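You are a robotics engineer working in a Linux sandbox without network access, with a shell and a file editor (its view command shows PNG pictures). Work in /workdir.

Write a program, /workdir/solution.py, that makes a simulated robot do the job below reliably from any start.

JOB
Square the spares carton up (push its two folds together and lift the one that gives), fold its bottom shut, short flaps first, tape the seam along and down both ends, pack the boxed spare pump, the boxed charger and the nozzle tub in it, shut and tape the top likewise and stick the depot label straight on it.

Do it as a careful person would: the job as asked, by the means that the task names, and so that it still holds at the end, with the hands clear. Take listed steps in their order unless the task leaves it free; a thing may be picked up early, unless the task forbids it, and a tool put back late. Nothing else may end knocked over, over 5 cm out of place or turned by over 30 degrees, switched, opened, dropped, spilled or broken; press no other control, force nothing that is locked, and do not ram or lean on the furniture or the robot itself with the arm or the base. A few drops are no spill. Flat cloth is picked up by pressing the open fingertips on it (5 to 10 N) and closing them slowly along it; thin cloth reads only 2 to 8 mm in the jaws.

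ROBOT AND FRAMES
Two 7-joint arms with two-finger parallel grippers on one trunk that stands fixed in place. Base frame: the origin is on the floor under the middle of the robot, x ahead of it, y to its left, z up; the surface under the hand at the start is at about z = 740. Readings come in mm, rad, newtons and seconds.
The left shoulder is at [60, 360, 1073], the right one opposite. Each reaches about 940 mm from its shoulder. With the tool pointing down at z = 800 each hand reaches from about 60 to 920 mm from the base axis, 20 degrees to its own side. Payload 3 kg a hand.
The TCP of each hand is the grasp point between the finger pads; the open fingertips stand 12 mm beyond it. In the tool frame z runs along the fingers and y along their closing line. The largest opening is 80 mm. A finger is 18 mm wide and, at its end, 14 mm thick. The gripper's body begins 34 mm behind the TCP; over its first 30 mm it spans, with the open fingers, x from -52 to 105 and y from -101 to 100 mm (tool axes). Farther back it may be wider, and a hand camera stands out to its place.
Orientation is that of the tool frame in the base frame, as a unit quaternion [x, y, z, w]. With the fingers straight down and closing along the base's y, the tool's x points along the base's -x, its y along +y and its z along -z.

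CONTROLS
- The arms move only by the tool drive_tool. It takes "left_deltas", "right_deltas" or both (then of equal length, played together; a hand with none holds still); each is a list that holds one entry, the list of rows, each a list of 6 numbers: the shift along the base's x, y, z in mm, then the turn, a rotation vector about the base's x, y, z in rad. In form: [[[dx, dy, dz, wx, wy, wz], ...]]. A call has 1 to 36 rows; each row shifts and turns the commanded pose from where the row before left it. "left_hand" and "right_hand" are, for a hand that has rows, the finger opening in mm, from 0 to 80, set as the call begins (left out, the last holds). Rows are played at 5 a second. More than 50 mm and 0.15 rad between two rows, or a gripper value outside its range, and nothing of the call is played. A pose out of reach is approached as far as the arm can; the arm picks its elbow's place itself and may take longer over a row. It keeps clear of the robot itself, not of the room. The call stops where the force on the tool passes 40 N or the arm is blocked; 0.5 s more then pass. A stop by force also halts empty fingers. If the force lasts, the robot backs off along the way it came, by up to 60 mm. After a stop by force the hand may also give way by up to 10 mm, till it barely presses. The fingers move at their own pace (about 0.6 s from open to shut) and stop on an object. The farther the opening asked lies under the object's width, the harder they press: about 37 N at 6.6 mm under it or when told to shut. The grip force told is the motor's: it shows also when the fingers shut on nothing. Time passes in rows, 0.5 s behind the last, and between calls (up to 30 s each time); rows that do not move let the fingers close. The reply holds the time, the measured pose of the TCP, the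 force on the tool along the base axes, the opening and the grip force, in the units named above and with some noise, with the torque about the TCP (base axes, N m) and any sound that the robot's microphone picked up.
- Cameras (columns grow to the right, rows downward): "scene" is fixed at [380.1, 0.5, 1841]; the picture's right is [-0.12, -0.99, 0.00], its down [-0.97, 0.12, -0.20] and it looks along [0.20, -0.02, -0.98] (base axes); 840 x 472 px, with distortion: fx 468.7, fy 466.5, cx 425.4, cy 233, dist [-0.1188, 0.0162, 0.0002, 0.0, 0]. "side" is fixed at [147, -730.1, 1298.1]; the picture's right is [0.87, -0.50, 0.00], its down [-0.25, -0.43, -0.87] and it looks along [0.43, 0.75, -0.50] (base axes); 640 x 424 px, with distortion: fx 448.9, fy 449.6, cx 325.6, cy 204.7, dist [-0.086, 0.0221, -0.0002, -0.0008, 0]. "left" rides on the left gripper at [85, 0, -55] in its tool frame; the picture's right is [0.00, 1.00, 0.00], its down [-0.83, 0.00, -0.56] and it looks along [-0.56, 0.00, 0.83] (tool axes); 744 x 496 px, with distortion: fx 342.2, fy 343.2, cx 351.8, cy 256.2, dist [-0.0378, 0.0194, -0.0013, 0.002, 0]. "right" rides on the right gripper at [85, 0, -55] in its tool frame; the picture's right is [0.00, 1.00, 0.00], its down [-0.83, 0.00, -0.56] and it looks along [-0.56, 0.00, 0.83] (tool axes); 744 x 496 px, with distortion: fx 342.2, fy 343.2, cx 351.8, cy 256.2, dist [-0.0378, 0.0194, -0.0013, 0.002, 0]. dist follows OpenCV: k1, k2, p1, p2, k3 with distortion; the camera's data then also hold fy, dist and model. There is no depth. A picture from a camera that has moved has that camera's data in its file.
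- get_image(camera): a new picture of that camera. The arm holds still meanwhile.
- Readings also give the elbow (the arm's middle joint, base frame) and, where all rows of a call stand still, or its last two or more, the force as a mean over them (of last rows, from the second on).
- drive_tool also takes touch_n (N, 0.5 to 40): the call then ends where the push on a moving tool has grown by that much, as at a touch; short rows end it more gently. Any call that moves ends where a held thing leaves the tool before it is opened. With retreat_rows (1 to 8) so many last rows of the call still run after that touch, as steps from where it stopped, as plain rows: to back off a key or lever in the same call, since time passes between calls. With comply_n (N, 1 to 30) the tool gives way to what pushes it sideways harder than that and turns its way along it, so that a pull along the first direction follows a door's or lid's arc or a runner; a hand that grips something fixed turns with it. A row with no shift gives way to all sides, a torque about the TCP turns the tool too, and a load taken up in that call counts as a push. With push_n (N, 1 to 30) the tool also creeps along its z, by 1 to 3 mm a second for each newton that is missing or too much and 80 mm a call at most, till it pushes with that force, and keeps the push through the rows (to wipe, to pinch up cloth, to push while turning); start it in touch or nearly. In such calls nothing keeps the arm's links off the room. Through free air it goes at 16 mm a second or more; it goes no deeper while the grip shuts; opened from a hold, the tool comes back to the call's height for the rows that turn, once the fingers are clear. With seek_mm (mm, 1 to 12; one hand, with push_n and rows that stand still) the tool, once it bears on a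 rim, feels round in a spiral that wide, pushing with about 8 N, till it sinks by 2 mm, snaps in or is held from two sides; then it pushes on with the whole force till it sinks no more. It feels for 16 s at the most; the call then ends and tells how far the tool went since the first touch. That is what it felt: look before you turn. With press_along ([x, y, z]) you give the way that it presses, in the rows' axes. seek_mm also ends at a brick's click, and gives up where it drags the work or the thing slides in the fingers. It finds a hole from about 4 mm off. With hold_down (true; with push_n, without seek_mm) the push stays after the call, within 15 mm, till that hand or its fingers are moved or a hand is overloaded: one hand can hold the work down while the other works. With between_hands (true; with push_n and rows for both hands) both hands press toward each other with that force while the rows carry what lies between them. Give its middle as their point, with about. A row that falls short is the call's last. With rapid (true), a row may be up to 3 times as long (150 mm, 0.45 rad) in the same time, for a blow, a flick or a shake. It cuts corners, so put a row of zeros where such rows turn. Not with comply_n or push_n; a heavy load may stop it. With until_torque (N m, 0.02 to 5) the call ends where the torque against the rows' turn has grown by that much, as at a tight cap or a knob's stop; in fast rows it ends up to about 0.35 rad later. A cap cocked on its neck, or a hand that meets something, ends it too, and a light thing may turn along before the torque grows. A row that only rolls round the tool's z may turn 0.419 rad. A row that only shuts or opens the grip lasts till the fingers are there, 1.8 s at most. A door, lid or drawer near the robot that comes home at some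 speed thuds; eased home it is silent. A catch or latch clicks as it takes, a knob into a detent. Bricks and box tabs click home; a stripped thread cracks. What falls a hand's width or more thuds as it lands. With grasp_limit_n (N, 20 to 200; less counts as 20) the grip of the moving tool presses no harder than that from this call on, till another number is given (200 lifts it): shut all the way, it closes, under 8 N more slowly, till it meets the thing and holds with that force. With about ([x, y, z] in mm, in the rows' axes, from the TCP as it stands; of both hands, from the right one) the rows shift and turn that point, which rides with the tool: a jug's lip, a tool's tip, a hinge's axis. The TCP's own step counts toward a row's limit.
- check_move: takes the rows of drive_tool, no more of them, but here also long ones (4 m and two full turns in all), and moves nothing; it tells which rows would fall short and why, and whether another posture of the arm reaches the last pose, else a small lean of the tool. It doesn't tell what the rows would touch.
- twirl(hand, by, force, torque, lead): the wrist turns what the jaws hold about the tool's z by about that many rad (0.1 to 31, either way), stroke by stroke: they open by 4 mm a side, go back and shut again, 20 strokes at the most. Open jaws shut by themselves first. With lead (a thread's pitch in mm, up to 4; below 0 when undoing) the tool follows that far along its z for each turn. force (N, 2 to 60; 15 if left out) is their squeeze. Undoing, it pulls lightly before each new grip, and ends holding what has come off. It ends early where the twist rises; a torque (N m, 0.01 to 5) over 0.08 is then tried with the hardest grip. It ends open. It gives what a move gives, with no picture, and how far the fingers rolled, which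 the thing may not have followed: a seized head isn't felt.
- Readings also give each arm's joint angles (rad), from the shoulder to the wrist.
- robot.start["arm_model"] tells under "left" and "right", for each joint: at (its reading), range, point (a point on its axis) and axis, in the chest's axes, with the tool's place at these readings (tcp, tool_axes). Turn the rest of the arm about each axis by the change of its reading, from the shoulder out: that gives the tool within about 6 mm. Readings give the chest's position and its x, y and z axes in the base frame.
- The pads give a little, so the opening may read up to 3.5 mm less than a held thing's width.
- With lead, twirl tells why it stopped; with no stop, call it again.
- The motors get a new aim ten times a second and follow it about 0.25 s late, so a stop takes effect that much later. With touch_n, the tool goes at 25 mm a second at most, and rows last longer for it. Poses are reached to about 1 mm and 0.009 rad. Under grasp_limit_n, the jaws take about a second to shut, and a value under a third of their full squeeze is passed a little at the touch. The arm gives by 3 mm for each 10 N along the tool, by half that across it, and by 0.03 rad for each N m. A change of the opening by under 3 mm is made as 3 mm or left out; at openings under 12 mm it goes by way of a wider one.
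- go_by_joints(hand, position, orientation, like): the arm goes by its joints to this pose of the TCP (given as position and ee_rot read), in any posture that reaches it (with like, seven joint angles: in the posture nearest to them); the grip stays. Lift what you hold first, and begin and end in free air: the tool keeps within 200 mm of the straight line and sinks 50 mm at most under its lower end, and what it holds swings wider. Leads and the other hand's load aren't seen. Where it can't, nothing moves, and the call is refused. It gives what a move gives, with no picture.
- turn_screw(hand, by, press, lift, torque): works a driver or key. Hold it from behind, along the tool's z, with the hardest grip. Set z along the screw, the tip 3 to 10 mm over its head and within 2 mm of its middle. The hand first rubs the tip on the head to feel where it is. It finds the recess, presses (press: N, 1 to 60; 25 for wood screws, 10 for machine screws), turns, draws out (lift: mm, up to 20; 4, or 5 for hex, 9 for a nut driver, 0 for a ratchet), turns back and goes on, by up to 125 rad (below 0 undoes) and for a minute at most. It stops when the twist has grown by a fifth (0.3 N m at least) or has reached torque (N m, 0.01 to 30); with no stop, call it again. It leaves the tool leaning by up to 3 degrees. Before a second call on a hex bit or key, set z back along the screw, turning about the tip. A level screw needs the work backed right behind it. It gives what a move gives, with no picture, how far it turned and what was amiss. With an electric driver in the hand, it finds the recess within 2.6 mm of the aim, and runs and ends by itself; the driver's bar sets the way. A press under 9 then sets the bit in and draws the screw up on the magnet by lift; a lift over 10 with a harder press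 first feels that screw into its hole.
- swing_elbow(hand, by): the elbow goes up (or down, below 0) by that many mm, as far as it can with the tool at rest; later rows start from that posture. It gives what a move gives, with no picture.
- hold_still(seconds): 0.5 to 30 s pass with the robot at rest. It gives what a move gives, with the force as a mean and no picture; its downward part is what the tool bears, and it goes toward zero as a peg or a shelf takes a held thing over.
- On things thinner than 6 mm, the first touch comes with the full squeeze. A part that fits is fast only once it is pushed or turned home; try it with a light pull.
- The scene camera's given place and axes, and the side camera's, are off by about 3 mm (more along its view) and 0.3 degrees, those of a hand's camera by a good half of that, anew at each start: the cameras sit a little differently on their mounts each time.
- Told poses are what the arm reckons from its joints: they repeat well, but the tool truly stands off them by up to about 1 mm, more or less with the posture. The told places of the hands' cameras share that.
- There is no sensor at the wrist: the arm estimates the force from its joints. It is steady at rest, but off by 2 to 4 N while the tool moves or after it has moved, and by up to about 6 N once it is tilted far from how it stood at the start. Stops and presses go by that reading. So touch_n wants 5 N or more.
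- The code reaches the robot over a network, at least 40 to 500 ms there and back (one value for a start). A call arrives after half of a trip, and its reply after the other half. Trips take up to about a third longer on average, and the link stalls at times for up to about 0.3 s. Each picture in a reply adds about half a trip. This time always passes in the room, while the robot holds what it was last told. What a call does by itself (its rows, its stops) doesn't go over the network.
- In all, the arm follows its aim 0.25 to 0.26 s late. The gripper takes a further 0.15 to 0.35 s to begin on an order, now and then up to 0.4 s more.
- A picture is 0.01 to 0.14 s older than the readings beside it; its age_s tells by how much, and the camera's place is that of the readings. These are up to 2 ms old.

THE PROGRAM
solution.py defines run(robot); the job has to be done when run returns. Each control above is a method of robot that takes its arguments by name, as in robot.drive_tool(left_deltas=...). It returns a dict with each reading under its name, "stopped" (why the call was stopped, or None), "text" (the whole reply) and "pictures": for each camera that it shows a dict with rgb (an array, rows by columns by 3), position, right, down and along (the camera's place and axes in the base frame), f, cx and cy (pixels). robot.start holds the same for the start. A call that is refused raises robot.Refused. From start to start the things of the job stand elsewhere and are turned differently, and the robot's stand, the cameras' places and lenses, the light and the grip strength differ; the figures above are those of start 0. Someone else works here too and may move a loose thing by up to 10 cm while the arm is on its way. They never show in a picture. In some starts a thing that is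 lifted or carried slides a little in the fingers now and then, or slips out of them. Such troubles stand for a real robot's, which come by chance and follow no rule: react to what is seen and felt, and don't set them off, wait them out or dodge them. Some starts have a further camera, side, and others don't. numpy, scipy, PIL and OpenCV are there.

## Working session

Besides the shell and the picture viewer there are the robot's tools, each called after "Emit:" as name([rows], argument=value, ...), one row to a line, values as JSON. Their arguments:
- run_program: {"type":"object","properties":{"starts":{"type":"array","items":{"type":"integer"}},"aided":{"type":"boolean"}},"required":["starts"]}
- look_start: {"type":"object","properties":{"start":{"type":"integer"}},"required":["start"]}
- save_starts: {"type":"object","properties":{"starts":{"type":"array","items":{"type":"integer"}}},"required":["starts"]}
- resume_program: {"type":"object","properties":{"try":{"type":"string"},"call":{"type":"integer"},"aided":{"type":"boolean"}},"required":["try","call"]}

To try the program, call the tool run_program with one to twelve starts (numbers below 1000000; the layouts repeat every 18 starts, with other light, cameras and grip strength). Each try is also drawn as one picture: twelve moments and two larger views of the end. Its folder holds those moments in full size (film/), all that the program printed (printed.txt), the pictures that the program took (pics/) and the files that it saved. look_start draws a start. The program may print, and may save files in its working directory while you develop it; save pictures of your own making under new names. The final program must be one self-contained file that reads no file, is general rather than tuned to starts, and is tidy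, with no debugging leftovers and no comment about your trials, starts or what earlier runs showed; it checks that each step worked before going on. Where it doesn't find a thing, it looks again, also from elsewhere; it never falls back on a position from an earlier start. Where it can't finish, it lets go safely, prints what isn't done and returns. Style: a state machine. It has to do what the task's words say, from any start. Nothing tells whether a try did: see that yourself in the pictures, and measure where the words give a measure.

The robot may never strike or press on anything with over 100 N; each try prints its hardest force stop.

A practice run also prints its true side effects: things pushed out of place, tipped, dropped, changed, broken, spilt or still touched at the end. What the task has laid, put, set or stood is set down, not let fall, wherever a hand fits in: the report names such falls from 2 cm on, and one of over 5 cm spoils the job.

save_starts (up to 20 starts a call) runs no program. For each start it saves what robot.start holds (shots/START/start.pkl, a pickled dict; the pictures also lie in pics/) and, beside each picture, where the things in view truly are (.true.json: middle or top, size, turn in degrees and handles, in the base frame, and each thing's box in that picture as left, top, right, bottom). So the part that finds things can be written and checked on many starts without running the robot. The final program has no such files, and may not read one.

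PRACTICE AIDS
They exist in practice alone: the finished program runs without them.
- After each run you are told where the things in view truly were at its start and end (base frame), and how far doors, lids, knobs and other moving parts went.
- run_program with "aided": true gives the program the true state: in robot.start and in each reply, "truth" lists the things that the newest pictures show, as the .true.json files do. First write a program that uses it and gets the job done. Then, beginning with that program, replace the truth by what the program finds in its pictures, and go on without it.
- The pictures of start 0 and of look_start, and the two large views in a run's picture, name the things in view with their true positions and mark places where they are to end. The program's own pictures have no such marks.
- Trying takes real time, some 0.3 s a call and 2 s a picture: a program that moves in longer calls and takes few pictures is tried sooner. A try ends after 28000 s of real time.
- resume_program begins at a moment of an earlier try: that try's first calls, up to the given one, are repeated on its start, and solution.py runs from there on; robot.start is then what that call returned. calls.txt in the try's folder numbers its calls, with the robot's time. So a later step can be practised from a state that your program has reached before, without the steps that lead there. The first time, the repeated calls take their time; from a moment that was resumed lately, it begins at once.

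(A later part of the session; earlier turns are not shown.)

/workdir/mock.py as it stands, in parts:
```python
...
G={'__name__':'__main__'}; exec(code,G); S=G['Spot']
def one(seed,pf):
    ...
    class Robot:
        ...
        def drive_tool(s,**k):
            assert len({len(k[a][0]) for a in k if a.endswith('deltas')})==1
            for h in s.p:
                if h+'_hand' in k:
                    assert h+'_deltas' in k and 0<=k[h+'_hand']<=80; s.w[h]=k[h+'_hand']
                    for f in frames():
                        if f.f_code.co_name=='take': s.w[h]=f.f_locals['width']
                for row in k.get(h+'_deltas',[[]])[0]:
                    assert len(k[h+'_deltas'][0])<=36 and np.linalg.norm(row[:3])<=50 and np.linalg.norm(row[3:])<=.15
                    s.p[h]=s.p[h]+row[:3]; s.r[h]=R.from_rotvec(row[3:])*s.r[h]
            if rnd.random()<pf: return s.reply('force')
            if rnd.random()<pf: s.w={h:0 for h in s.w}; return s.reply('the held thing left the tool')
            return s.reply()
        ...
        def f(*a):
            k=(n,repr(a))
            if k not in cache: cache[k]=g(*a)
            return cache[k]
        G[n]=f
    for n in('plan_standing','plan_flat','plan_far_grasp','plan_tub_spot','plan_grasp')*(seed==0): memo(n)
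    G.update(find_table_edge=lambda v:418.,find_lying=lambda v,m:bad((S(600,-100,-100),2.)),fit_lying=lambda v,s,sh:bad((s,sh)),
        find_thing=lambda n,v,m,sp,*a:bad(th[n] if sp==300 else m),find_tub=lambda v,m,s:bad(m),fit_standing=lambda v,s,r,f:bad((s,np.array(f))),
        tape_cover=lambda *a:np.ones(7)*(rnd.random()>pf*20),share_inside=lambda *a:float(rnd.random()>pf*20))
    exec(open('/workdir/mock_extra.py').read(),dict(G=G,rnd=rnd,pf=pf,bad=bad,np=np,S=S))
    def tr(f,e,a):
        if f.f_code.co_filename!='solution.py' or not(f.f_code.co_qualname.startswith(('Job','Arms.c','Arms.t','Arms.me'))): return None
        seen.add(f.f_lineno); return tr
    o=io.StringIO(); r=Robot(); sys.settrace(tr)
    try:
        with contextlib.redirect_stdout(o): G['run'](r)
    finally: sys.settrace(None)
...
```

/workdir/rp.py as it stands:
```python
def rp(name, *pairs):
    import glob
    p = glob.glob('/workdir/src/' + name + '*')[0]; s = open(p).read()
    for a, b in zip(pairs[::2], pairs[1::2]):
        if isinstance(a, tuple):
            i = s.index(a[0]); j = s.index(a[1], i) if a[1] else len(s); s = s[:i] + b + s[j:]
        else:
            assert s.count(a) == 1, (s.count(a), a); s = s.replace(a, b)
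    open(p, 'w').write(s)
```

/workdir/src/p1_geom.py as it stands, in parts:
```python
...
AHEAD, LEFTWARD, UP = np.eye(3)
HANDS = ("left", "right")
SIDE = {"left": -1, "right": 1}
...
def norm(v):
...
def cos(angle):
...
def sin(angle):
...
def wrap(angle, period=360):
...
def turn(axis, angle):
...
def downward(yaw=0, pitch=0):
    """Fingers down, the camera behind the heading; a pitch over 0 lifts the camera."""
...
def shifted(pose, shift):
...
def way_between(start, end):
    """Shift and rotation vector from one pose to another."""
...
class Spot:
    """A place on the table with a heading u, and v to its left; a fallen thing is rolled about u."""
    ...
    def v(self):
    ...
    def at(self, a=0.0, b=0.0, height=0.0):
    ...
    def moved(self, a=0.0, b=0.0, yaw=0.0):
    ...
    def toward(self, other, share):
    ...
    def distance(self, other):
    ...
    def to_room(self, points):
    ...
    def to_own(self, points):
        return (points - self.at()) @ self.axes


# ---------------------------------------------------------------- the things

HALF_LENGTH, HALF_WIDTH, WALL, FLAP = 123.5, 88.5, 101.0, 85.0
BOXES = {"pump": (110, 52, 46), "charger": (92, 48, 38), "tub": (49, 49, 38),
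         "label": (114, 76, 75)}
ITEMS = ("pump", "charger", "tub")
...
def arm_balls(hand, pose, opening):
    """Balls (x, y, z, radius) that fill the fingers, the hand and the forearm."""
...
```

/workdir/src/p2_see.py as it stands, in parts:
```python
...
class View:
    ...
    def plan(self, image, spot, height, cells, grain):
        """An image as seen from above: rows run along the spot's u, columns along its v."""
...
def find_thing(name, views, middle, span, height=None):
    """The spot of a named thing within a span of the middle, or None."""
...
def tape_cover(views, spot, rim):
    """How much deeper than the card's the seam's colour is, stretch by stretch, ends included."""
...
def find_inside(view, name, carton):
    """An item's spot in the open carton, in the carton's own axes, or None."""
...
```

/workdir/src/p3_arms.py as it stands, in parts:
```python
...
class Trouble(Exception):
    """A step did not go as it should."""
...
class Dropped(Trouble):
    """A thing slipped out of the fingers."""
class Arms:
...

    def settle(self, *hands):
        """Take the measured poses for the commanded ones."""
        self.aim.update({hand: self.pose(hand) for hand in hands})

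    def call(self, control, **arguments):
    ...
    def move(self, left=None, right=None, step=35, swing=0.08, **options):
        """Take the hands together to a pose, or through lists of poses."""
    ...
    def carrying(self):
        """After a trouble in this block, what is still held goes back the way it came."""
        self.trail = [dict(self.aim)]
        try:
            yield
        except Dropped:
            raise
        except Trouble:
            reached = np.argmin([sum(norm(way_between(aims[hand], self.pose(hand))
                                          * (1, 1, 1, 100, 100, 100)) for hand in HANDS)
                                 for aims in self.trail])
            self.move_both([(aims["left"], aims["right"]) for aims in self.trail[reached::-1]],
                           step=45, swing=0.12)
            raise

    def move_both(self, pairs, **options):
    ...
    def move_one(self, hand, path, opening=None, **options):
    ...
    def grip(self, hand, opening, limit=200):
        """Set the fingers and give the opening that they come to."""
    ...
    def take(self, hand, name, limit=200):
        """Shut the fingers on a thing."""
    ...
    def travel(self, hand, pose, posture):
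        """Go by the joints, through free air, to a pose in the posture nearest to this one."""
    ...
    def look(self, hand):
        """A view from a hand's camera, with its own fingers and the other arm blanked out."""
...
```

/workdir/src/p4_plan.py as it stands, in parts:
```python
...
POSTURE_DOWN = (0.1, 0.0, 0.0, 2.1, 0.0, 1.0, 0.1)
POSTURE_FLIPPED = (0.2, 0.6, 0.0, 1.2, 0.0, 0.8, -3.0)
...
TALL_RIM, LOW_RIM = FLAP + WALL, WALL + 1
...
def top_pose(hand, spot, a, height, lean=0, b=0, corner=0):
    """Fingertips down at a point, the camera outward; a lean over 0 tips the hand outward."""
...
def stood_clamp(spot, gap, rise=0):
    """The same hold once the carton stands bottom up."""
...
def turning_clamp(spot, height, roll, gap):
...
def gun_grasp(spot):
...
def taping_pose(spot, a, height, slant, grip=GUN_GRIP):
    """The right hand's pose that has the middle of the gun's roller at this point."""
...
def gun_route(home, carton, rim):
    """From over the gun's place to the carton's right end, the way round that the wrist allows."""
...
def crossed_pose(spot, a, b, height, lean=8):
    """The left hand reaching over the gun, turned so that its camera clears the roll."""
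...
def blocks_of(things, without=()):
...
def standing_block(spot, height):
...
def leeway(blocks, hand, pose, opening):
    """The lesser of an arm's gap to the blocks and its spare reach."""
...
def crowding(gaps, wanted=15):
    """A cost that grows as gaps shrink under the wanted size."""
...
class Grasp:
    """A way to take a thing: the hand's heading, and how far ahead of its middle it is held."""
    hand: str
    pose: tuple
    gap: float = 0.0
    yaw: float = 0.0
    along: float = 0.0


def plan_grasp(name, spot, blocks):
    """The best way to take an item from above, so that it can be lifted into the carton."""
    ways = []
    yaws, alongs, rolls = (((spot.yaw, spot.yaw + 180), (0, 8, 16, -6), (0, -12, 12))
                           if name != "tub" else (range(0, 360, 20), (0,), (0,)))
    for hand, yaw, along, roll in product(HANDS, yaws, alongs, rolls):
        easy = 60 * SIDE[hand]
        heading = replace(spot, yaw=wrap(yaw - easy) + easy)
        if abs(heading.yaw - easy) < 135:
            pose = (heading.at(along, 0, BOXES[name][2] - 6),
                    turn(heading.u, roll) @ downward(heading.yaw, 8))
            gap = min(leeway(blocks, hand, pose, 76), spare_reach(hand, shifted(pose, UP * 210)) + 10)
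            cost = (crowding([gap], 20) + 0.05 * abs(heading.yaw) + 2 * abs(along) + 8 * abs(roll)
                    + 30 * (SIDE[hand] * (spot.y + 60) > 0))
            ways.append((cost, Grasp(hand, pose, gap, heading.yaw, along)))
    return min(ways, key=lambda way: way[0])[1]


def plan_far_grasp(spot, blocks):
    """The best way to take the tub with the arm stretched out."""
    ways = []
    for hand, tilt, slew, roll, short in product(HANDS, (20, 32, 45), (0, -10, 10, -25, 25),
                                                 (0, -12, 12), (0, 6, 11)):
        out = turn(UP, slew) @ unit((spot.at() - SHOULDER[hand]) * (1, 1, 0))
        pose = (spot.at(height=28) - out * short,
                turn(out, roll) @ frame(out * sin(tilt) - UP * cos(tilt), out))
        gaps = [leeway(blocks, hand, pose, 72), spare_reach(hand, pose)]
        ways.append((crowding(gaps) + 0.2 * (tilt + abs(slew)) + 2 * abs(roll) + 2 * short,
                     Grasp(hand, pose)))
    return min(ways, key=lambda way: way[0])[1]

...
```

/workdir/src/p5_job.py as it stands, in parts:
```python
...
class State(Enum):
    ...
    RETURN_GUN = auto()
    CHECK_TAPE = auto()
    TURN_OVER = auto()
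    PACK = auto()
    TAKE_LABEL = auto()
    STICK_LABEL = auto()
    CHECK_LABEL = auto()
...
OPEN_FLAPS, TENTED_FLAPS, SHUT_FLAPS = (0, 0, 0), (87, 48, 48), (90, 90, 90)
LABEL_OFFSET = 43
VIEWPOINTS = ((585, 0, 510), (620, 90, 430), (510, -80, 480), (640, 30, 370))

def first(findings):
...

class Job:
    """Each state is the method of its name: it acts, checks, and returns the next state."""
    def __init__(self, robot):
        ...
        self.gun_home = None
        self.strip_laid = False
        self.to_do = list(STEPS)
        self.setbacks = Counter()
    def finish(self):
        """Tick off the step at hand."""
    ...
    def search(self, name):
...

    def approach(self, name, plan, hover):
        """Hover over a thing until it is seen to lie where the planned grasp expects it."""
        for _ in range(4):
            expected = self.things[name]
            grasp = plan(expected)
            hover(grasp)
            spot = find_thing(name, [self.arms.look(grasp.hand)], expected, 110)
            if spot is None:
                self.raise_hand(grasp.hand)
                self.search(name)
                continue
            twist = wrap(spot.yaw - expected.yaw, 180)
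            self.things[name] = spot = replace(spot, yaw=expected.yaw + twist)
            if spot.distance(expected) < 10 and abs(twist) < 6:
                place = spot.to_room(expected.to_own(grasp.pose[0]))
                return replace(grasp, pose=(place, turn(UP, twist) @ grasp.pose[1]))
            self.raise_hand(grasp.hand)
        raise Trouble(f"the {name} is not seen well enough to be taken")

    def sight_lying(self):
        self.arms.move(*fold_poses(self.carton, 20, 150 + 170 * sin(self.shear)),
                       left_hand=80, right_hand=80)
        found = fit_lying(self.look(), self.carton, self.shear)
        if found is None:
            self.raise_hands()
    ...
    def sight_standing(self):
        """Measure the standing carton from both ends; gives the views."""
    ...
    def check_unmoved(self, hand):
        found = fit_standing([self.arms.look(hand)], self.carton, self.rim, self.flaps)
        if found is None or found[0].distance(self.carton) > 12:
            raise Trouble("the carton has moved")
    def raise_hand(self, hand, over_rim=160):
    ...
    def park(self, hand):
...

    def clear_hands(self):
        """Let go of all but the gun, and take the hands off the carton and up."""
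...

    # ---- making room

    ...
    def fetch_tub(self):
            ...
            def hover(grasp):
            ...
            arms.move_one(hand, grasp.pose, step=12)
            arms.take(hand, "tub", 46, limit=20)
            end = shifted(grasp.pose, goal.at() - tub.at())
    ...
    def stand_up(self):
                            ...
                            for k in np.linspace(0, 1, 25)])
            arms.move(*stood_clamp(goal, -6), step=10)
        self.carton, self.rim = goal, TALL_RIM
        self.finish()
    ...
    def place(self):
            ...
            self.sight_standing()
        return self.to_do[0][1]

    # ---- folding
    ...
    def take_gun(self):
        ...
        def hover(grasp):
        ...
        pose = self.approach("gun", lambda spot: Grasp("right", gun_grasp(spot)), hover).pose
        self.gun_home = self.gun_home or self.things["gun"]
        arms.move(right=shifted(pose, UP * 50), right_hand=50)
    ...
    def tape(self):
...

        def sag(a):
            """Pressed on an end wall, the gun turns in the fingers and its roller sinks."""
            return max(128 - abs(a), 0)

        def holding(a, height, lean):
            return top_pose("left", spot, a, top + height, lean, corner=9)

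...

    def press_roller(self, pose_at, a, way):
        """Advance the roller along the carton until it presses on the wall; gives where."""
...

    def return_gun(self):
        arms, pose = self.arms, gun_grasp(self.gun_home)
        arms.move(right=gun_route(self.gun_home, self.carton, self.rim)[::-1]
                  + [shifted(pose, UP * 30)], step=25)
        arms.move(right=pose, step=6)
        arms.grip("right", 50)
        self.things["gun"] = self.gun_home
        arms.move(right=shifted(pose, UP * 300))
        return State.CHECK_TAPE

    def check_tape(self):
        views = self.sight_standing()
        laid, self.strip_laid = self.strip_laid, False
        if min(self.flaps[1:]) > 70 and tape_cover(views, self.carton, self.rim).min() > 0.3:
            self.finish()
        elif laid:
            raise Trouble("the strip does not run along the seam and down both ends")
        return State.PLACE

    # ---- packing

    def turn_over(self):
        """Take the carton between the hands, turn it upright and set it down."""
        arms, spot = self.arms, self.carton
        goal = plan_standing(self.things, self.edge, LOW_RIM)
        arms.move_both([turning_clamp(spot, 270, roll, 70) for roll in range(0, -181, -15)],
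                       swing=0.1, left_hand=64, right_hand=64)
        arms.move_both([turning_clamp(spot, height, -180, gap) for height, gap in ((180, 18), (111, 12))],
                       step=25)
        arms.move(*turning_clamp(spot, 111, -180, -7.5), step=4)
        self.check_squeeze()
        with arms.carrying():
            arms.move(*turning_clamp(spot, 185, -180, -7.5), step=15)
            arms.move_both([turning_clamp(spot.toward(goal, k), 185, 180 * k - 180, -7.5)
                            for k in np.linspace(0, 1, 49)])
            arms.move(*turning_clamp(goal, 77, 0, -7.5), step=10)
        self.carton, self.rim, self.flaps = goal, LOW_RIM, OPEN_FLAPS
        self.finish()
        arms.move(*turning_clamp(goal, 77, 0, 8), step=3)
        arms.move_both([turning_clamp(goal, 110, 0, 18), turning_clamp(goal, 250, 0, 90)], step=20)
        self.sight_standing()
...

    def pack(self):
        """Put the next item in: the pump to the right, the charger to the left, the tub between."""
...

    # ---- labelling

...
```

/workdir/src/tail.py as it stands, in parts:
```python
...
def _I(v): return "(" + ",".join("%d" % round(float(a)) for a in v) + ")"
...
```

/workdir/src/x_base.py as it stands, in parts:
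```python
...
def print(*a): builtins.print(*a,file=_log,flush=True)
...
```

```bash
cd /workdir && python3 - <<'E'
from rp import rp
rp('p1', '''        return (points - self.at()) @ self.axes
''', '''        return (points - self.at()) @ self.axes


def carried(pose, start, end):
    """Where a pose comes to if it moves along with a thing from one spot to another."""
    return end.to_room(start.to_own(pose[0])), turn(UP, end.yaw - start.yaw) @ pose[1]
''')
rp('p4', '''def plan_far_grasp''', '''def plan_gun_shift(spot, goal, blocks):
    """The best way to take the fallen gun from above, so that it can be carried to the goal."""
    ways = []
    easy = 45 - (goal.yaw - spot.yaw) / 2
    for flip, pitch, along in product((0, 180), (0, -17, 17, -35, 35), (-56, -85)):
        yaw = wrap(spot.yaw + flip - easy) + easy
        pose = spot.at(along, -15.5 * cos(spot.roll), 26), downward(yaw, pitch)
        gap = min(leeway(blocks, "right", end, 60) for end in (pose, carried(pose, spot, goal)))
        cost = crowding([gap], 20) + crowding([-abs(yaw - easy)], -80) + abs(pitch) / 2 - along
        ways.append((cost, Grasp("right", pose, gap, yaw)))
    return min(ways, key=lambda way: way[0])[1]


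def plan_far_grasp''',
'''    """A way to take a thing: the hand's heading, and how far ahead of its middle it is held."""''', '''    """A way to take a thing, with the room that the arm has there and the hand's heading."""''',
'    along: float = 0.0\n', '', 'Grasp(hand, pose, gap, heading.yaw, along)', 'Grasp(hand, pose, gap, heading.yaw)')
rp('p5', '''    CHECK_TAPE = auto()
''', '''    RESTORE_GUN = auto()
    CHECK_TAPE = auto()
''', '''    PACK = auto()
''', '''    PACK = auto()
    REPACK = auto()
''', '        self.strip_laid = False\n', '        self.taken = None\n',
('    def approach', '    def sight_lying'), '''    def approach(self, name, plan, hover):
        """Hover over a thing until it is seen to lie where the planned grasp expects it."""
        for _ in range(4):
            expected = self.things[name]
            grasp = plan(expected)
            self.check_room(grasp.hand, grasp.pose)
            hover(grasp)
            spot = find_thing(name, [self.arms.look(grasp.hand)], expected, 110)
            if spot is None:
                self.raise_hand(grasp.hand)
                self.search(name)
                continue
            twist = wrap(spot.yaw - expected.yaw, 360 if name == "gun" else 180)
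            self.things[name] = spot = replace(spot, yaw=expected.yaw + twist)
            if spot.distance(expected) < 10 and abs(twist) < 6 and spot.roll == expected.roll:
                return replace(grasp, pose=carried(grasp.pose, expected, spot))
            self.raise_hand(grasp.hand)
        raise Trouble(f"the {name} is not seen well enough to be taken")

    def check_room(self, hand, pose):
        if self.rim and standing_block(self.carton, self.rim + 40).gap(arm_balls(hand, pose, 76)) < 0:
            raise Trouble("the carton stands in the way")

''',
'found[0].distance(self.carton) > 12:', 'found[0].distance(self.carton) > 15:',
('    def clear_hands', '    # ---- making room'), '''    def holds(self, name):
        return name in self.arms.held.values()

    def clear_hands(self):
        """Let go of all but the gun and the label, and take the hands off the carton and up."""
        arms, spot = self.arms, self.carton or Spot(600, -100, -90)
        for hand in HANDS:
            with suppress(Trouble):
                if arms.width(hand) > 15 and arms.held.get(hand) != "gun":
                    arms.grip(hand, min(arms.width(hand) + 20, 80))
        with suppress(Trouble):
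            arms.move(*[shifted(pose, spot.u * 30 * np.sign(spot.to_own(pose[0])[0])
                                * (pose[1][2, 2] > -0.6)) for pose in map(arms.pose, HANDS)], step=8)
        for hand in HANDS:
            with suppress(Trouble):
                if arms.held.get(hand) != "gun":
                    self.raise_hand(hand)

    def recover(self):
        """Get clear, see where the carton and a lost thing are, and take the job up again."""
        self.clear_hands()
        if self.arms.held:
            return State.RETURN_GUN if self.holds("gun") else State.STICK_LABEL
        for hand in HANDS:
            self.park(hand)
        self.arms.move(**self.arms.aim, left_hand=80, right_hand=80)
        if self.rim is None:
            return State.ARRANGE if "board" in self.things else State.SURVEY
        if self.taken == "gun":
            self.search("gun")
        self.sight_standing()
        return State.REPACK if self.taken in ITEMS else State.PLACE

    def give_up(self):
        self.clear_hands()
        if self.holds("gun"):
            with suppress(Trouble):
                self.return_gun()
        for hand in HANDS:
            with suppress(Trouble):
                self.park(hand)
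        print("Not done: " + ", ".join(words for words, _ in self.to_do))
        return State.DONE

''',
'arms.take(hand, "tub", 46, limit=20)', 'arms.take(hand, "tub", limit=20)',
'''            arms.move(*stood_clamp(goal, -6), step=10)
''', '''            arms.move(*stood_clamp(goal, -6, 14), step=12)
            arms.move(*stood_clamp(goal, -6), step=3)
''',
'''            arms.move(*turning_clamp(goal, 77, 0, -7.5), step=10)
''', '''            arms.move(*turning_clamp(goal, 91, 0, -7.5), step=12)
        with suppress(Stopped):
            arms.move(*turning_clamp(goal, 77, 0, -7.5), step=3)
''',
'''        return self.to_do[0][1]
''', '''        return State.RESTORE_GUN if self.taken == "gun" else self.to_do[0][1]
''',
('        self.gun_home = self.gun_home or', '    def press_roller'), '''        self.gun_home = self.things["gun"]
        self.check_room("right", shifted(pose, LEFTWARD * 50))
        arms.move(right=shifted(pose, UP * 50), right_hand=50)
        arms.move(right=pose, step=12)
        arms.take("right", "gun")
        self.taken = "gun"
        arms.move(right=shifted(pose, UP * 20), step=5)
        arms.move(right=gun_route(self.gun_home, self.carton, self.rim), step=20)
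        return State.TAPE

    def roller(self, a, height, slant):
        return taping_pose(self.carton, a, self.rim + 3 + height, slant)

    def tape(self):
        """Lay one strip: up the right end, along the seam and down the left end."""
        arms, spot, top = self.arms, self.carton, self.rim + 3
        tail = 56 if self.rim == TALL_RIM else 46
        self.check_unmoved("left")
        holding = [top_pose("left", spot, a, top + height, 11, corner=9)
                   for a, height in ((-450, 250), (-250, 140), (-110, 110), (-95, 60), (-95, -8))]
        arms.travel("left", shifted(holding[1], UP * 30), (*POSTURE_DOWN[:6], -0.8))
        try:
            arms.move(left=holding[2:4], left_hand=80)
            arms.move(left=holding[4], step=12)
            self.begin_strip(tail)
        finally:
            arms.move(left=holding[3::-1], step=25)
        arms.move(right=[self.roller(a, 7, slant) for a, slant in (
            (0, 160), (-60, 146), (-108, 130), (-112, 115))], step=10, swing=0.05)
        arms.call("swing_elbow", hand="right", by=400)
        crossing = [crossed_pose(spot, a, b, top + height, lean) for a, b, height, lean in (
            (-520, 0, 250, 8), (-400, 45, 250, 8), (-150, 60, 240, 8), (0, 20, 160, 8),
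            (0, 0, 20, -8), (0, 0, -11, -8))]
        with arms.carrying():
            arms.move(left=crossing[1:5], step=25)
        try:
            arms.move(left=crossing[5], step=5)
            self.end_strip(tail)
        finally:
            with suppress(Trouble):
                arms.move(right=self.roller(-195, -tail, 125), step=10)
            arms.move(left=crossing[4::-1], step=25)
        return State.RETURN_GUN

    def begin_strip(self, tail):
        """Press the tape's end on the right wall and roll it up over the edge."""
        arms, roller = self.arms, self.roller
        arms.move(right=[roller(190, -20, 185), roller(160, -tail, 212), roller(142, -tail, 212)],
                  step=20, swing=0.06)
        wall = self.press_roller(lambda a: roller(a, sag(a) - tail, 212), 142, -1)
        arms.move(right=roller(wall, -22, 212), step=4)
        arms.move(right=roller(wall, -6, 195), step=4, swing=0.04)
        arms.move(right=[roller(wall - 2, 2, 190), roller(wall - 8, 7, 185), roller(105, 7, 174)],
                  step=3, swing=0.04)
        arms.move(right=[roller(90, 7, 167), roller(65, 7, 167)], step=6, swing=0.04)

    def end_strip(self, tail):
        """Roll the tape down the left wall and tip the blade into it until it snaps."""
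        arms, roller = self.arms, self.roller
        self.flaps = SHUT_FLAPS
        arms.move(right=[roller(-128, 8, 115), roller(-142, 8, 115), roller(-144, -16, 118)], step=5)
        wall = self.press_roller(lambda a: roller(a, -16, 118), -144, 1)
        arms.move(right=roller(wall, sag(wall) - tail - 2, 118), step=3)
        arms.heard = ""
        with suppress(Stopped):
            for slant in range(136, 149, 4):
                arms.move(right=roller(wall - 2, sag(wall) - tail - 2, slant), swing=0.05)
                if "snap" in arms.heard:
                    break

''',
('    def return_gun', '    # ---- packing'), '''    def return_gun(self):
        """Bring the gun back over the carton and lay it where it lay."""
        arms, pose = self.arms, gun_grasp(self.gun_home)
        if not self.holds("gun"):
            raise Dropped("the gun is no longer in the hand")
        route = gun_route(self.gun_home, self.carton, self.rim) + [
            self.roller(*stage) for stage in ((210, 50, 185), (110, 60, 178), (0, 70, 171),
                                              (-100, 80, 160), (-195, 40, 130))]
        arms.move(right=route[arms.nearest("right", route)::-1] + [shifted(pose, UP * 30)], step=25)
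        with suppress(Stopped):
            arms.move(right=pose, step=6)
        arms.grip("right", 50)
        self.taken = None
        arms.move(right=shifted(pose, UP * 300))
        return State.CHECK_TAPE

    def check_tape(self):
        views = self.sight_standing()
        if min(self.flaps[1:]) < 70 or tape_cover(views, self.carton, self.rim).min() < 0.3:
            raise Trouble("no strip runs along the seam and down both ends yet")
        self.finish()
        return State.PLACE

    # ---- a fallen gun

    def restore_gun(self):
        """Bring the fallen gun back to its place, the right side up."""
        arms, home = self.arms, self.gun_home
        blocks = blocks_of(self.things, ["gun"]) + [standing_block(self.carton, self.rim + 40)]

        def goal_for(spot):
            twist = np.clip(wrap(home.yaw - spot.yaw), -100, 100)
            return replace(home, yaw=spot.yaw + twist, roll=spot.roll)

        for _ in range(6):
            grasp = self.approach("gun", lambda spot: plan_gun_shift(spot, goal_for(spot), blocks),
                                  lambda grasp: self.hover(grasp, 170))
            spot = self.things["gun"]
            if spot.roll % 180:
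                self.topple_gun(downward(grasp.yaw))
                continue
            self.shift_gun(grasp.pose, goal_for(spot))
            if abs(wrap(self.things["gun"].yaw - home.yaw)) < 1:
                if spot.roll == 0:
                    self.things["gun"], self.taken = home, None
                    return State.CHECK_TAPE
                self.flip_gun()
        raise Trouble("the gun does not come to lie in its place")

    def topple_gun(self, axes):
        """Push the gun that stands on its edge over onto its side plate."""
        spot = self.things["gun"]
        way = np.sign(spot.roll)
        self.arms.move(right=[(spot.at(35, way * b, height), axes) for b, height in (
            (-58, 170), (-58, 100), (25, 100), (0, 200))], right_hand=0, step=10)
        self.things["gun"] = spot.moved(0, way * 70)

    def shift_gun(self, pose, goal):
        arms, spot = self.arms, self.things["gun"]
        lift = 60 if self.carton.to_own(spot.at())[0] > HALF_LENGTH else self.rim + 110
        way = [carried(pose, spot, end) for end in (spot, replace(goal, yaw=spot.yaw), goal)]
        arms.move(right=[shifted(pose, UP * 50), pose], right_hand=60, step=15)
        with self.handling_gun():
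            arms.move(right=[shifted(stage, UP * lift) for stage in way] + way[-1:], step=12)
        self.things["gun"] = goal
        arms.move(right=shifted(way[-1], UP * 250))

    def flip_gun(self):
        """Hang the gun up by its handle's end, twist it round and lay it down again."""
        arms, spot = self.arms, self.things["gun"]
        goal = Spot(self.edge + 135, spot.y, spot.yaw)
        rise = [(spot.at(150 * k * k - 135, 15.5, 26 + 294 * sin(90 * k)),
                 downward(spot.yaw + 180, 50 - 50 * k)) for k in np.linspace(0, 1, 7)]
        twist = [(rise[-1][0], downward(spot.yaw + yaw)) for yaw in (120, 60, 0)]
        descent = [(goal.at(205 - 340 * sin(angle), -15.5, 28 + 282 * cos(angle)),
                    downward(spot.yaw, np.interp(angle, (40, 90), (-52, -25))))
                   for angle in range(10, 91, 10)]
        over = shifted(rise[0], UP * 60)
        arms.travel("right", shifted(over, UP * 170 + AHEAD * 60), POSTURE_FLIPPED)
        arms.move(right=[over, rise[0]], right_hand=70, step=15)
        with self.handling_gun():
            arms.move(right=rise + twist + descent, step=15)
        self.things["gun"] = goal
        arms.move(right=shifted(descent[-1], UP * 250))

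    @contextmanager
    def handling_gun(self):
        """Hold the fallen gun for this block only; after a trouble it is laid back first."""
        self.arms.take("right", "gun")
        try:
            with self.arms.carrying():
                yield
        finally:
            self.arms.grip("right", 60)

''',
('    def pack(self)', '    # ---- labelling'), '''    def hover(self, grasp, height):
        """Bring the open hand over a thing, with the other one out of its way."""
        self.park(HANDS[grasp.hand == "left"])
        self.arms.travel(grasp.hand, shifted(grasp.pose, UP * (height + 100)),
                         (*POSTURE_DOWN[:6], -np.radians(grasp.yaw) * SIDE[grasp.hand]))
        self.arms.move_one(grasp.hand, shifted(grasp.pose, UP * height), 76)

    def inside(self, a, height, lean=0):
        """The pose of a hand that reaches into the open carton."""
        spot = self.carton
        return spot.at(a, 17, height), turn(spot.v, -lean) @ downward(spot.yaw + 90, 8)

    def pack(self):
        """Lift the next item over the open flaps and stow it."""
        arms, name = self.arms, first(item for item in ITEMS if item in self.things)
        blocks = blocks_of(self.things, [name]) + [standing_block(self.carton, LOW_RIM + FLAP)]
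        if name == "tub" and plan_grasp(name, self.things[name], blocks).gap < 0:
            return State.FETCH_TUB
        grasp = self.approach(name, lambda spot: plan_grasp(name, spot, blocks),
                              lambda grasp: self.hover(grasp, 110))
        hand = grasp.hand
        arms.move_one(hand, [shifted(grasp.pose, UP * 50), grasp.pose], step=15)
        arms.take(hand, name, limit=20)
        self.taken = name
        start, end = Spot(*grasp.pose[0][:2], grasp.yaw), self.carton.moved(0, 17, 90)
        carry = [start.toward(end, k) for k in np.linspace(0, 1, 7)[1:]]
        with arms.carrying():
            arms.move_one(hand, (start.at(height=245), grasp.pose[1]), step=20)
            arms.move_one(hand, [(spot.at(height=255), downward(spot.yaw, 8)) for spot in carry])
            self.check_unmoved(hand)
            self.set_down(hand, name)
        return self.stow(hand, name)

    def set_down(self, hand, name):
        side, tip, offset = STOWAGE[name]
        _, width, height = BOXES[name]
        floor = height - 1.5 + width / 2 * sin(tip)
        self.arms.move_one(hand, self.inside(0, floor + 25), step=15)
        self.arms.move_one(hand, self.inside(side * offset, floor + 12, side * tip), step=6, swing=0.05)
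        self.arms.move_one(hand, self.inside(side * offset, floor + 1, side * tip), step=3)

    def stow(self, hand, name):
        """Let go of an item in the carton and push it to its end, to leave room for the next."""
        arms, inside = self.arms, self.inside
        side, tip, offset = STOWAGE[name]
        _, width, height = BOXES[name]
        arms.grip(hand, width + 14)
        arms.move_one(hand, inside(side * (offset - 6), height + 32, side * tip), step=8)
        if side:
            arms.move_one(hand, inside(-16 * side, height + 32), 0, step=8, swing=0.05)
            arms.move_one(hand, [inside(-21 * side, height - 4, -6 * side),
                                 inside(10 * side, height - 4)], step=5, swing=0.04)
            for opening in (30, 55, 78):
                arms.move_one(hand, arms.aim[hand], opening)
        arms.move_one(hand, [inside(0, 80), inside(0, 260)], 76, step=18)
        if find_inside(arms.look(hand), name, self.carton) is None:
            raise Trouble(f"the {name} is not seen in the carton")
        return self.packed(name)

    def packed(self, name):
        del self.things[name]
        self.taken = None
        self.finish()
        self.sight_standing()
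        return State.PLACE

    def repack(self):
        """Look for a lost item in the carton first; if it is there, stow it properly."""
        arms, inside, name = self.arms, self.inside, self.taken
        self.park("right")
        arms.travel("left", inside(0, 260), POSTURE_DOWN)
        spot = find_inside(arms.look("left"), name, self.carton)
        if spot is None:
            self.search(name)
            self.taken = None
            self.sight_standing()
            return State.PLACE
        if abs(spot.x) > 48:
            return self.packed(name)
        height, a = BOXES[name][2], np.clip(spot.x, -24, 24)
        lean = np.interp(a, (-24, -14, 14, 24), (-10, 0, 0, 10))
        arms.move(left=[inside(0, height + 45), inside(a, height + 25, lean)], left_hand=80, step=15)
        arms.move(left=inside(a, height + abs(lean) / 2, lean), step=4)
        arms.take("left", name, limit=20)
        self.set_down("left", name)
        return self.stow("left", name)

''',
'LABEL_OFFSET = 43\n', 'STOWAGE = {"pump": (1, 10, 24), "charger": (-1, 6, 20), "tub": (0, 0, 0)}  # end, lean, offset\nLABEL_OFFSET = 43\n',
'''class Job:''', '''def sag(a):
    """Pressed on an end wall, the gun turns in the fingers and its roller sinks by this much."""
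    return max(128 - abs(a), 0)


class Job:''')
rp('p3', ('''            reached = np.argmin([sum''', '''            self.move_both([(aims'''), '''            reached = np.argmin([sum(self.distance(hand, aims[hand]) for hand in HANDS)
                                 for aims in self.trail])
''', '''    def settle(self''', '''    def distance(self, hand, pose):
        """How far a hand is from a pose; a radian counts as 100 mm."""
        return norm(way_between(self.pose(hand), pose) * (1, 1, 1, 100, 100, 100))

    def settle(self''')
rp('p5', '''        arms.move(right=route[arms.nearest("right", route)::-1] + [shifted(pose, UP * 30)], step=25)
''', '''        nearest = np.argmin([arms.distance("right", stage) for stage in route])
        arms.move(right=route[nearest::-1] + [shifted(pose, UP * 30)], step=25)
''')
E
sed -i "s/if f.f_code.co_name=='take': s.w\[h\]=f.f_locals\['width'\]/if f.f_code.co_name=='take': s.w[h]=G['GRIP_WIDTHS'][f.f_locals['name']]/" mock.py
sed -i 's/share_inside/find_inside plan_gun_shift/' build.py
cat > mock_extra.py <<'E'
G['find_inside']=lambda v,n,c: None if rnd.random()<pf*20 else S(rnd.uniform(-60,60),17,90)
_ft=G['find_thing']
def ft(n,v,m,sp,*a):
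    r=_ft(n,v,m,sp,*a)
    if r and n=='gun' and sp==350: r=S(680,-600,rnd.uniform(-120,240),rnd.choice([0,180,90,-90]))
    return r
G['find_thing']=ft
E
./build.py && time python3 mock.py 8 cover; ls runs/059_start32/pics | tail -8
```

```text
spot, now), hover)
  File "solution.py", line 1120, in approach
    grasp = plan(expected)
  File "solution.py", line 1291, in <lambda>
    grasp = self.approach("tub", lambda spot: plan_far_grasp(spot, now), hover)
                                              ~~~~~~~~~~~~~~^^^^^^^^^^^
  File "/workdir/mock.py", line 51, in f
    if k not in cache: cache[k]=g(*a)
                                ~^^^^
  File "solution.py", line 1882, in f
    _p("  >", name, key, _show(r), *tr, "%.1fs" % (time.process_time() - t)); return r
                         ~~~~~^^^
  File "solution.py", line 1872, in _show
    if isinstance(v, Grasp): return "G(%s %s gap %d yaw %d along %d)" % (v.hand, _I(v.pose[0]), v.gap, v.yaw, v.along)
                                                                                                              ^^^^^^^
AttributeError: 'Grasp' object has no attribute 'along'


404_left.json
404_left.png
405_right.json
405_right.png
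413_left.json
413_left.png
414_right.json
414_right.png
real	0m5.519s
user	0m5.139s
sys	0m0.102s
```

```bash
cd /workdir && python3 - <<'E'
from rp import rp
rp('tail','"G(%s %s gap %d yaw %d along %d)" % (v.hand, _I(v.pose[0]), v.gap, v.yaw, v.along)','"G(%s %s gap %d yaw %d)" % (v.hand, _I(v.pose[0]), v.gap, v.yaw)')
E
./build.py && time python3 mock.py 8 cover; ls runs/059_start32/pics | grep png | tail -12 | tr '\n' ' '; P=runs/059_start32/pics; python3 mont.py tmp/m.png 3 0.6 $(ls $P/*.png | tail -6)
```

```text
['296:0', '449:8', '401:6', '638:14x', '636:15', '545:13', '670:15', '681:15']
1114 raise Trouble(f"the {name} is nowhere to be seen")
1132 self.raise_hand(grasp.hand)
1133 raise Trouble(f"the {name} is not seen well enough to be taken")
1137 raise Trouble("the carton stands in the way")
1168 break
1170 raise Trouble("the standing carton is not in sight")
1251 raise Trouble("not all things of the job are in sight")
1269 raise Trouble("the flat carton did not follow the fingers")
1295 raise Trouble("there is no room to stand the tub")
1316 raise Trouble("no fold gave")
1321 raise Trouble("the carton fell flat again")
1389 raise Trouble("the carton is not felt between the hands")
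1459 raise Trouble("a long flap is still open")
1554 raise Trouble("the roller does not meet the carton")
1560 raise Dropped("the gun is no longer in the hand")
1604 raise Trouble("the gun does not come to lie in its place")
1695 return State.FETCH_TUB
1814 print("The label is not seen straight on the carton")
1815 return State.GIVE_UP
388_left.png 389_right.png 391_left.png 392_right.png 396_left.png 397_right.png 401_left.png 402_right.png 404_left.png 405_right.png 413_left.png 414_right.png 
real	3m11.846s
user	2m56.847s
sys	0m0.700s
```

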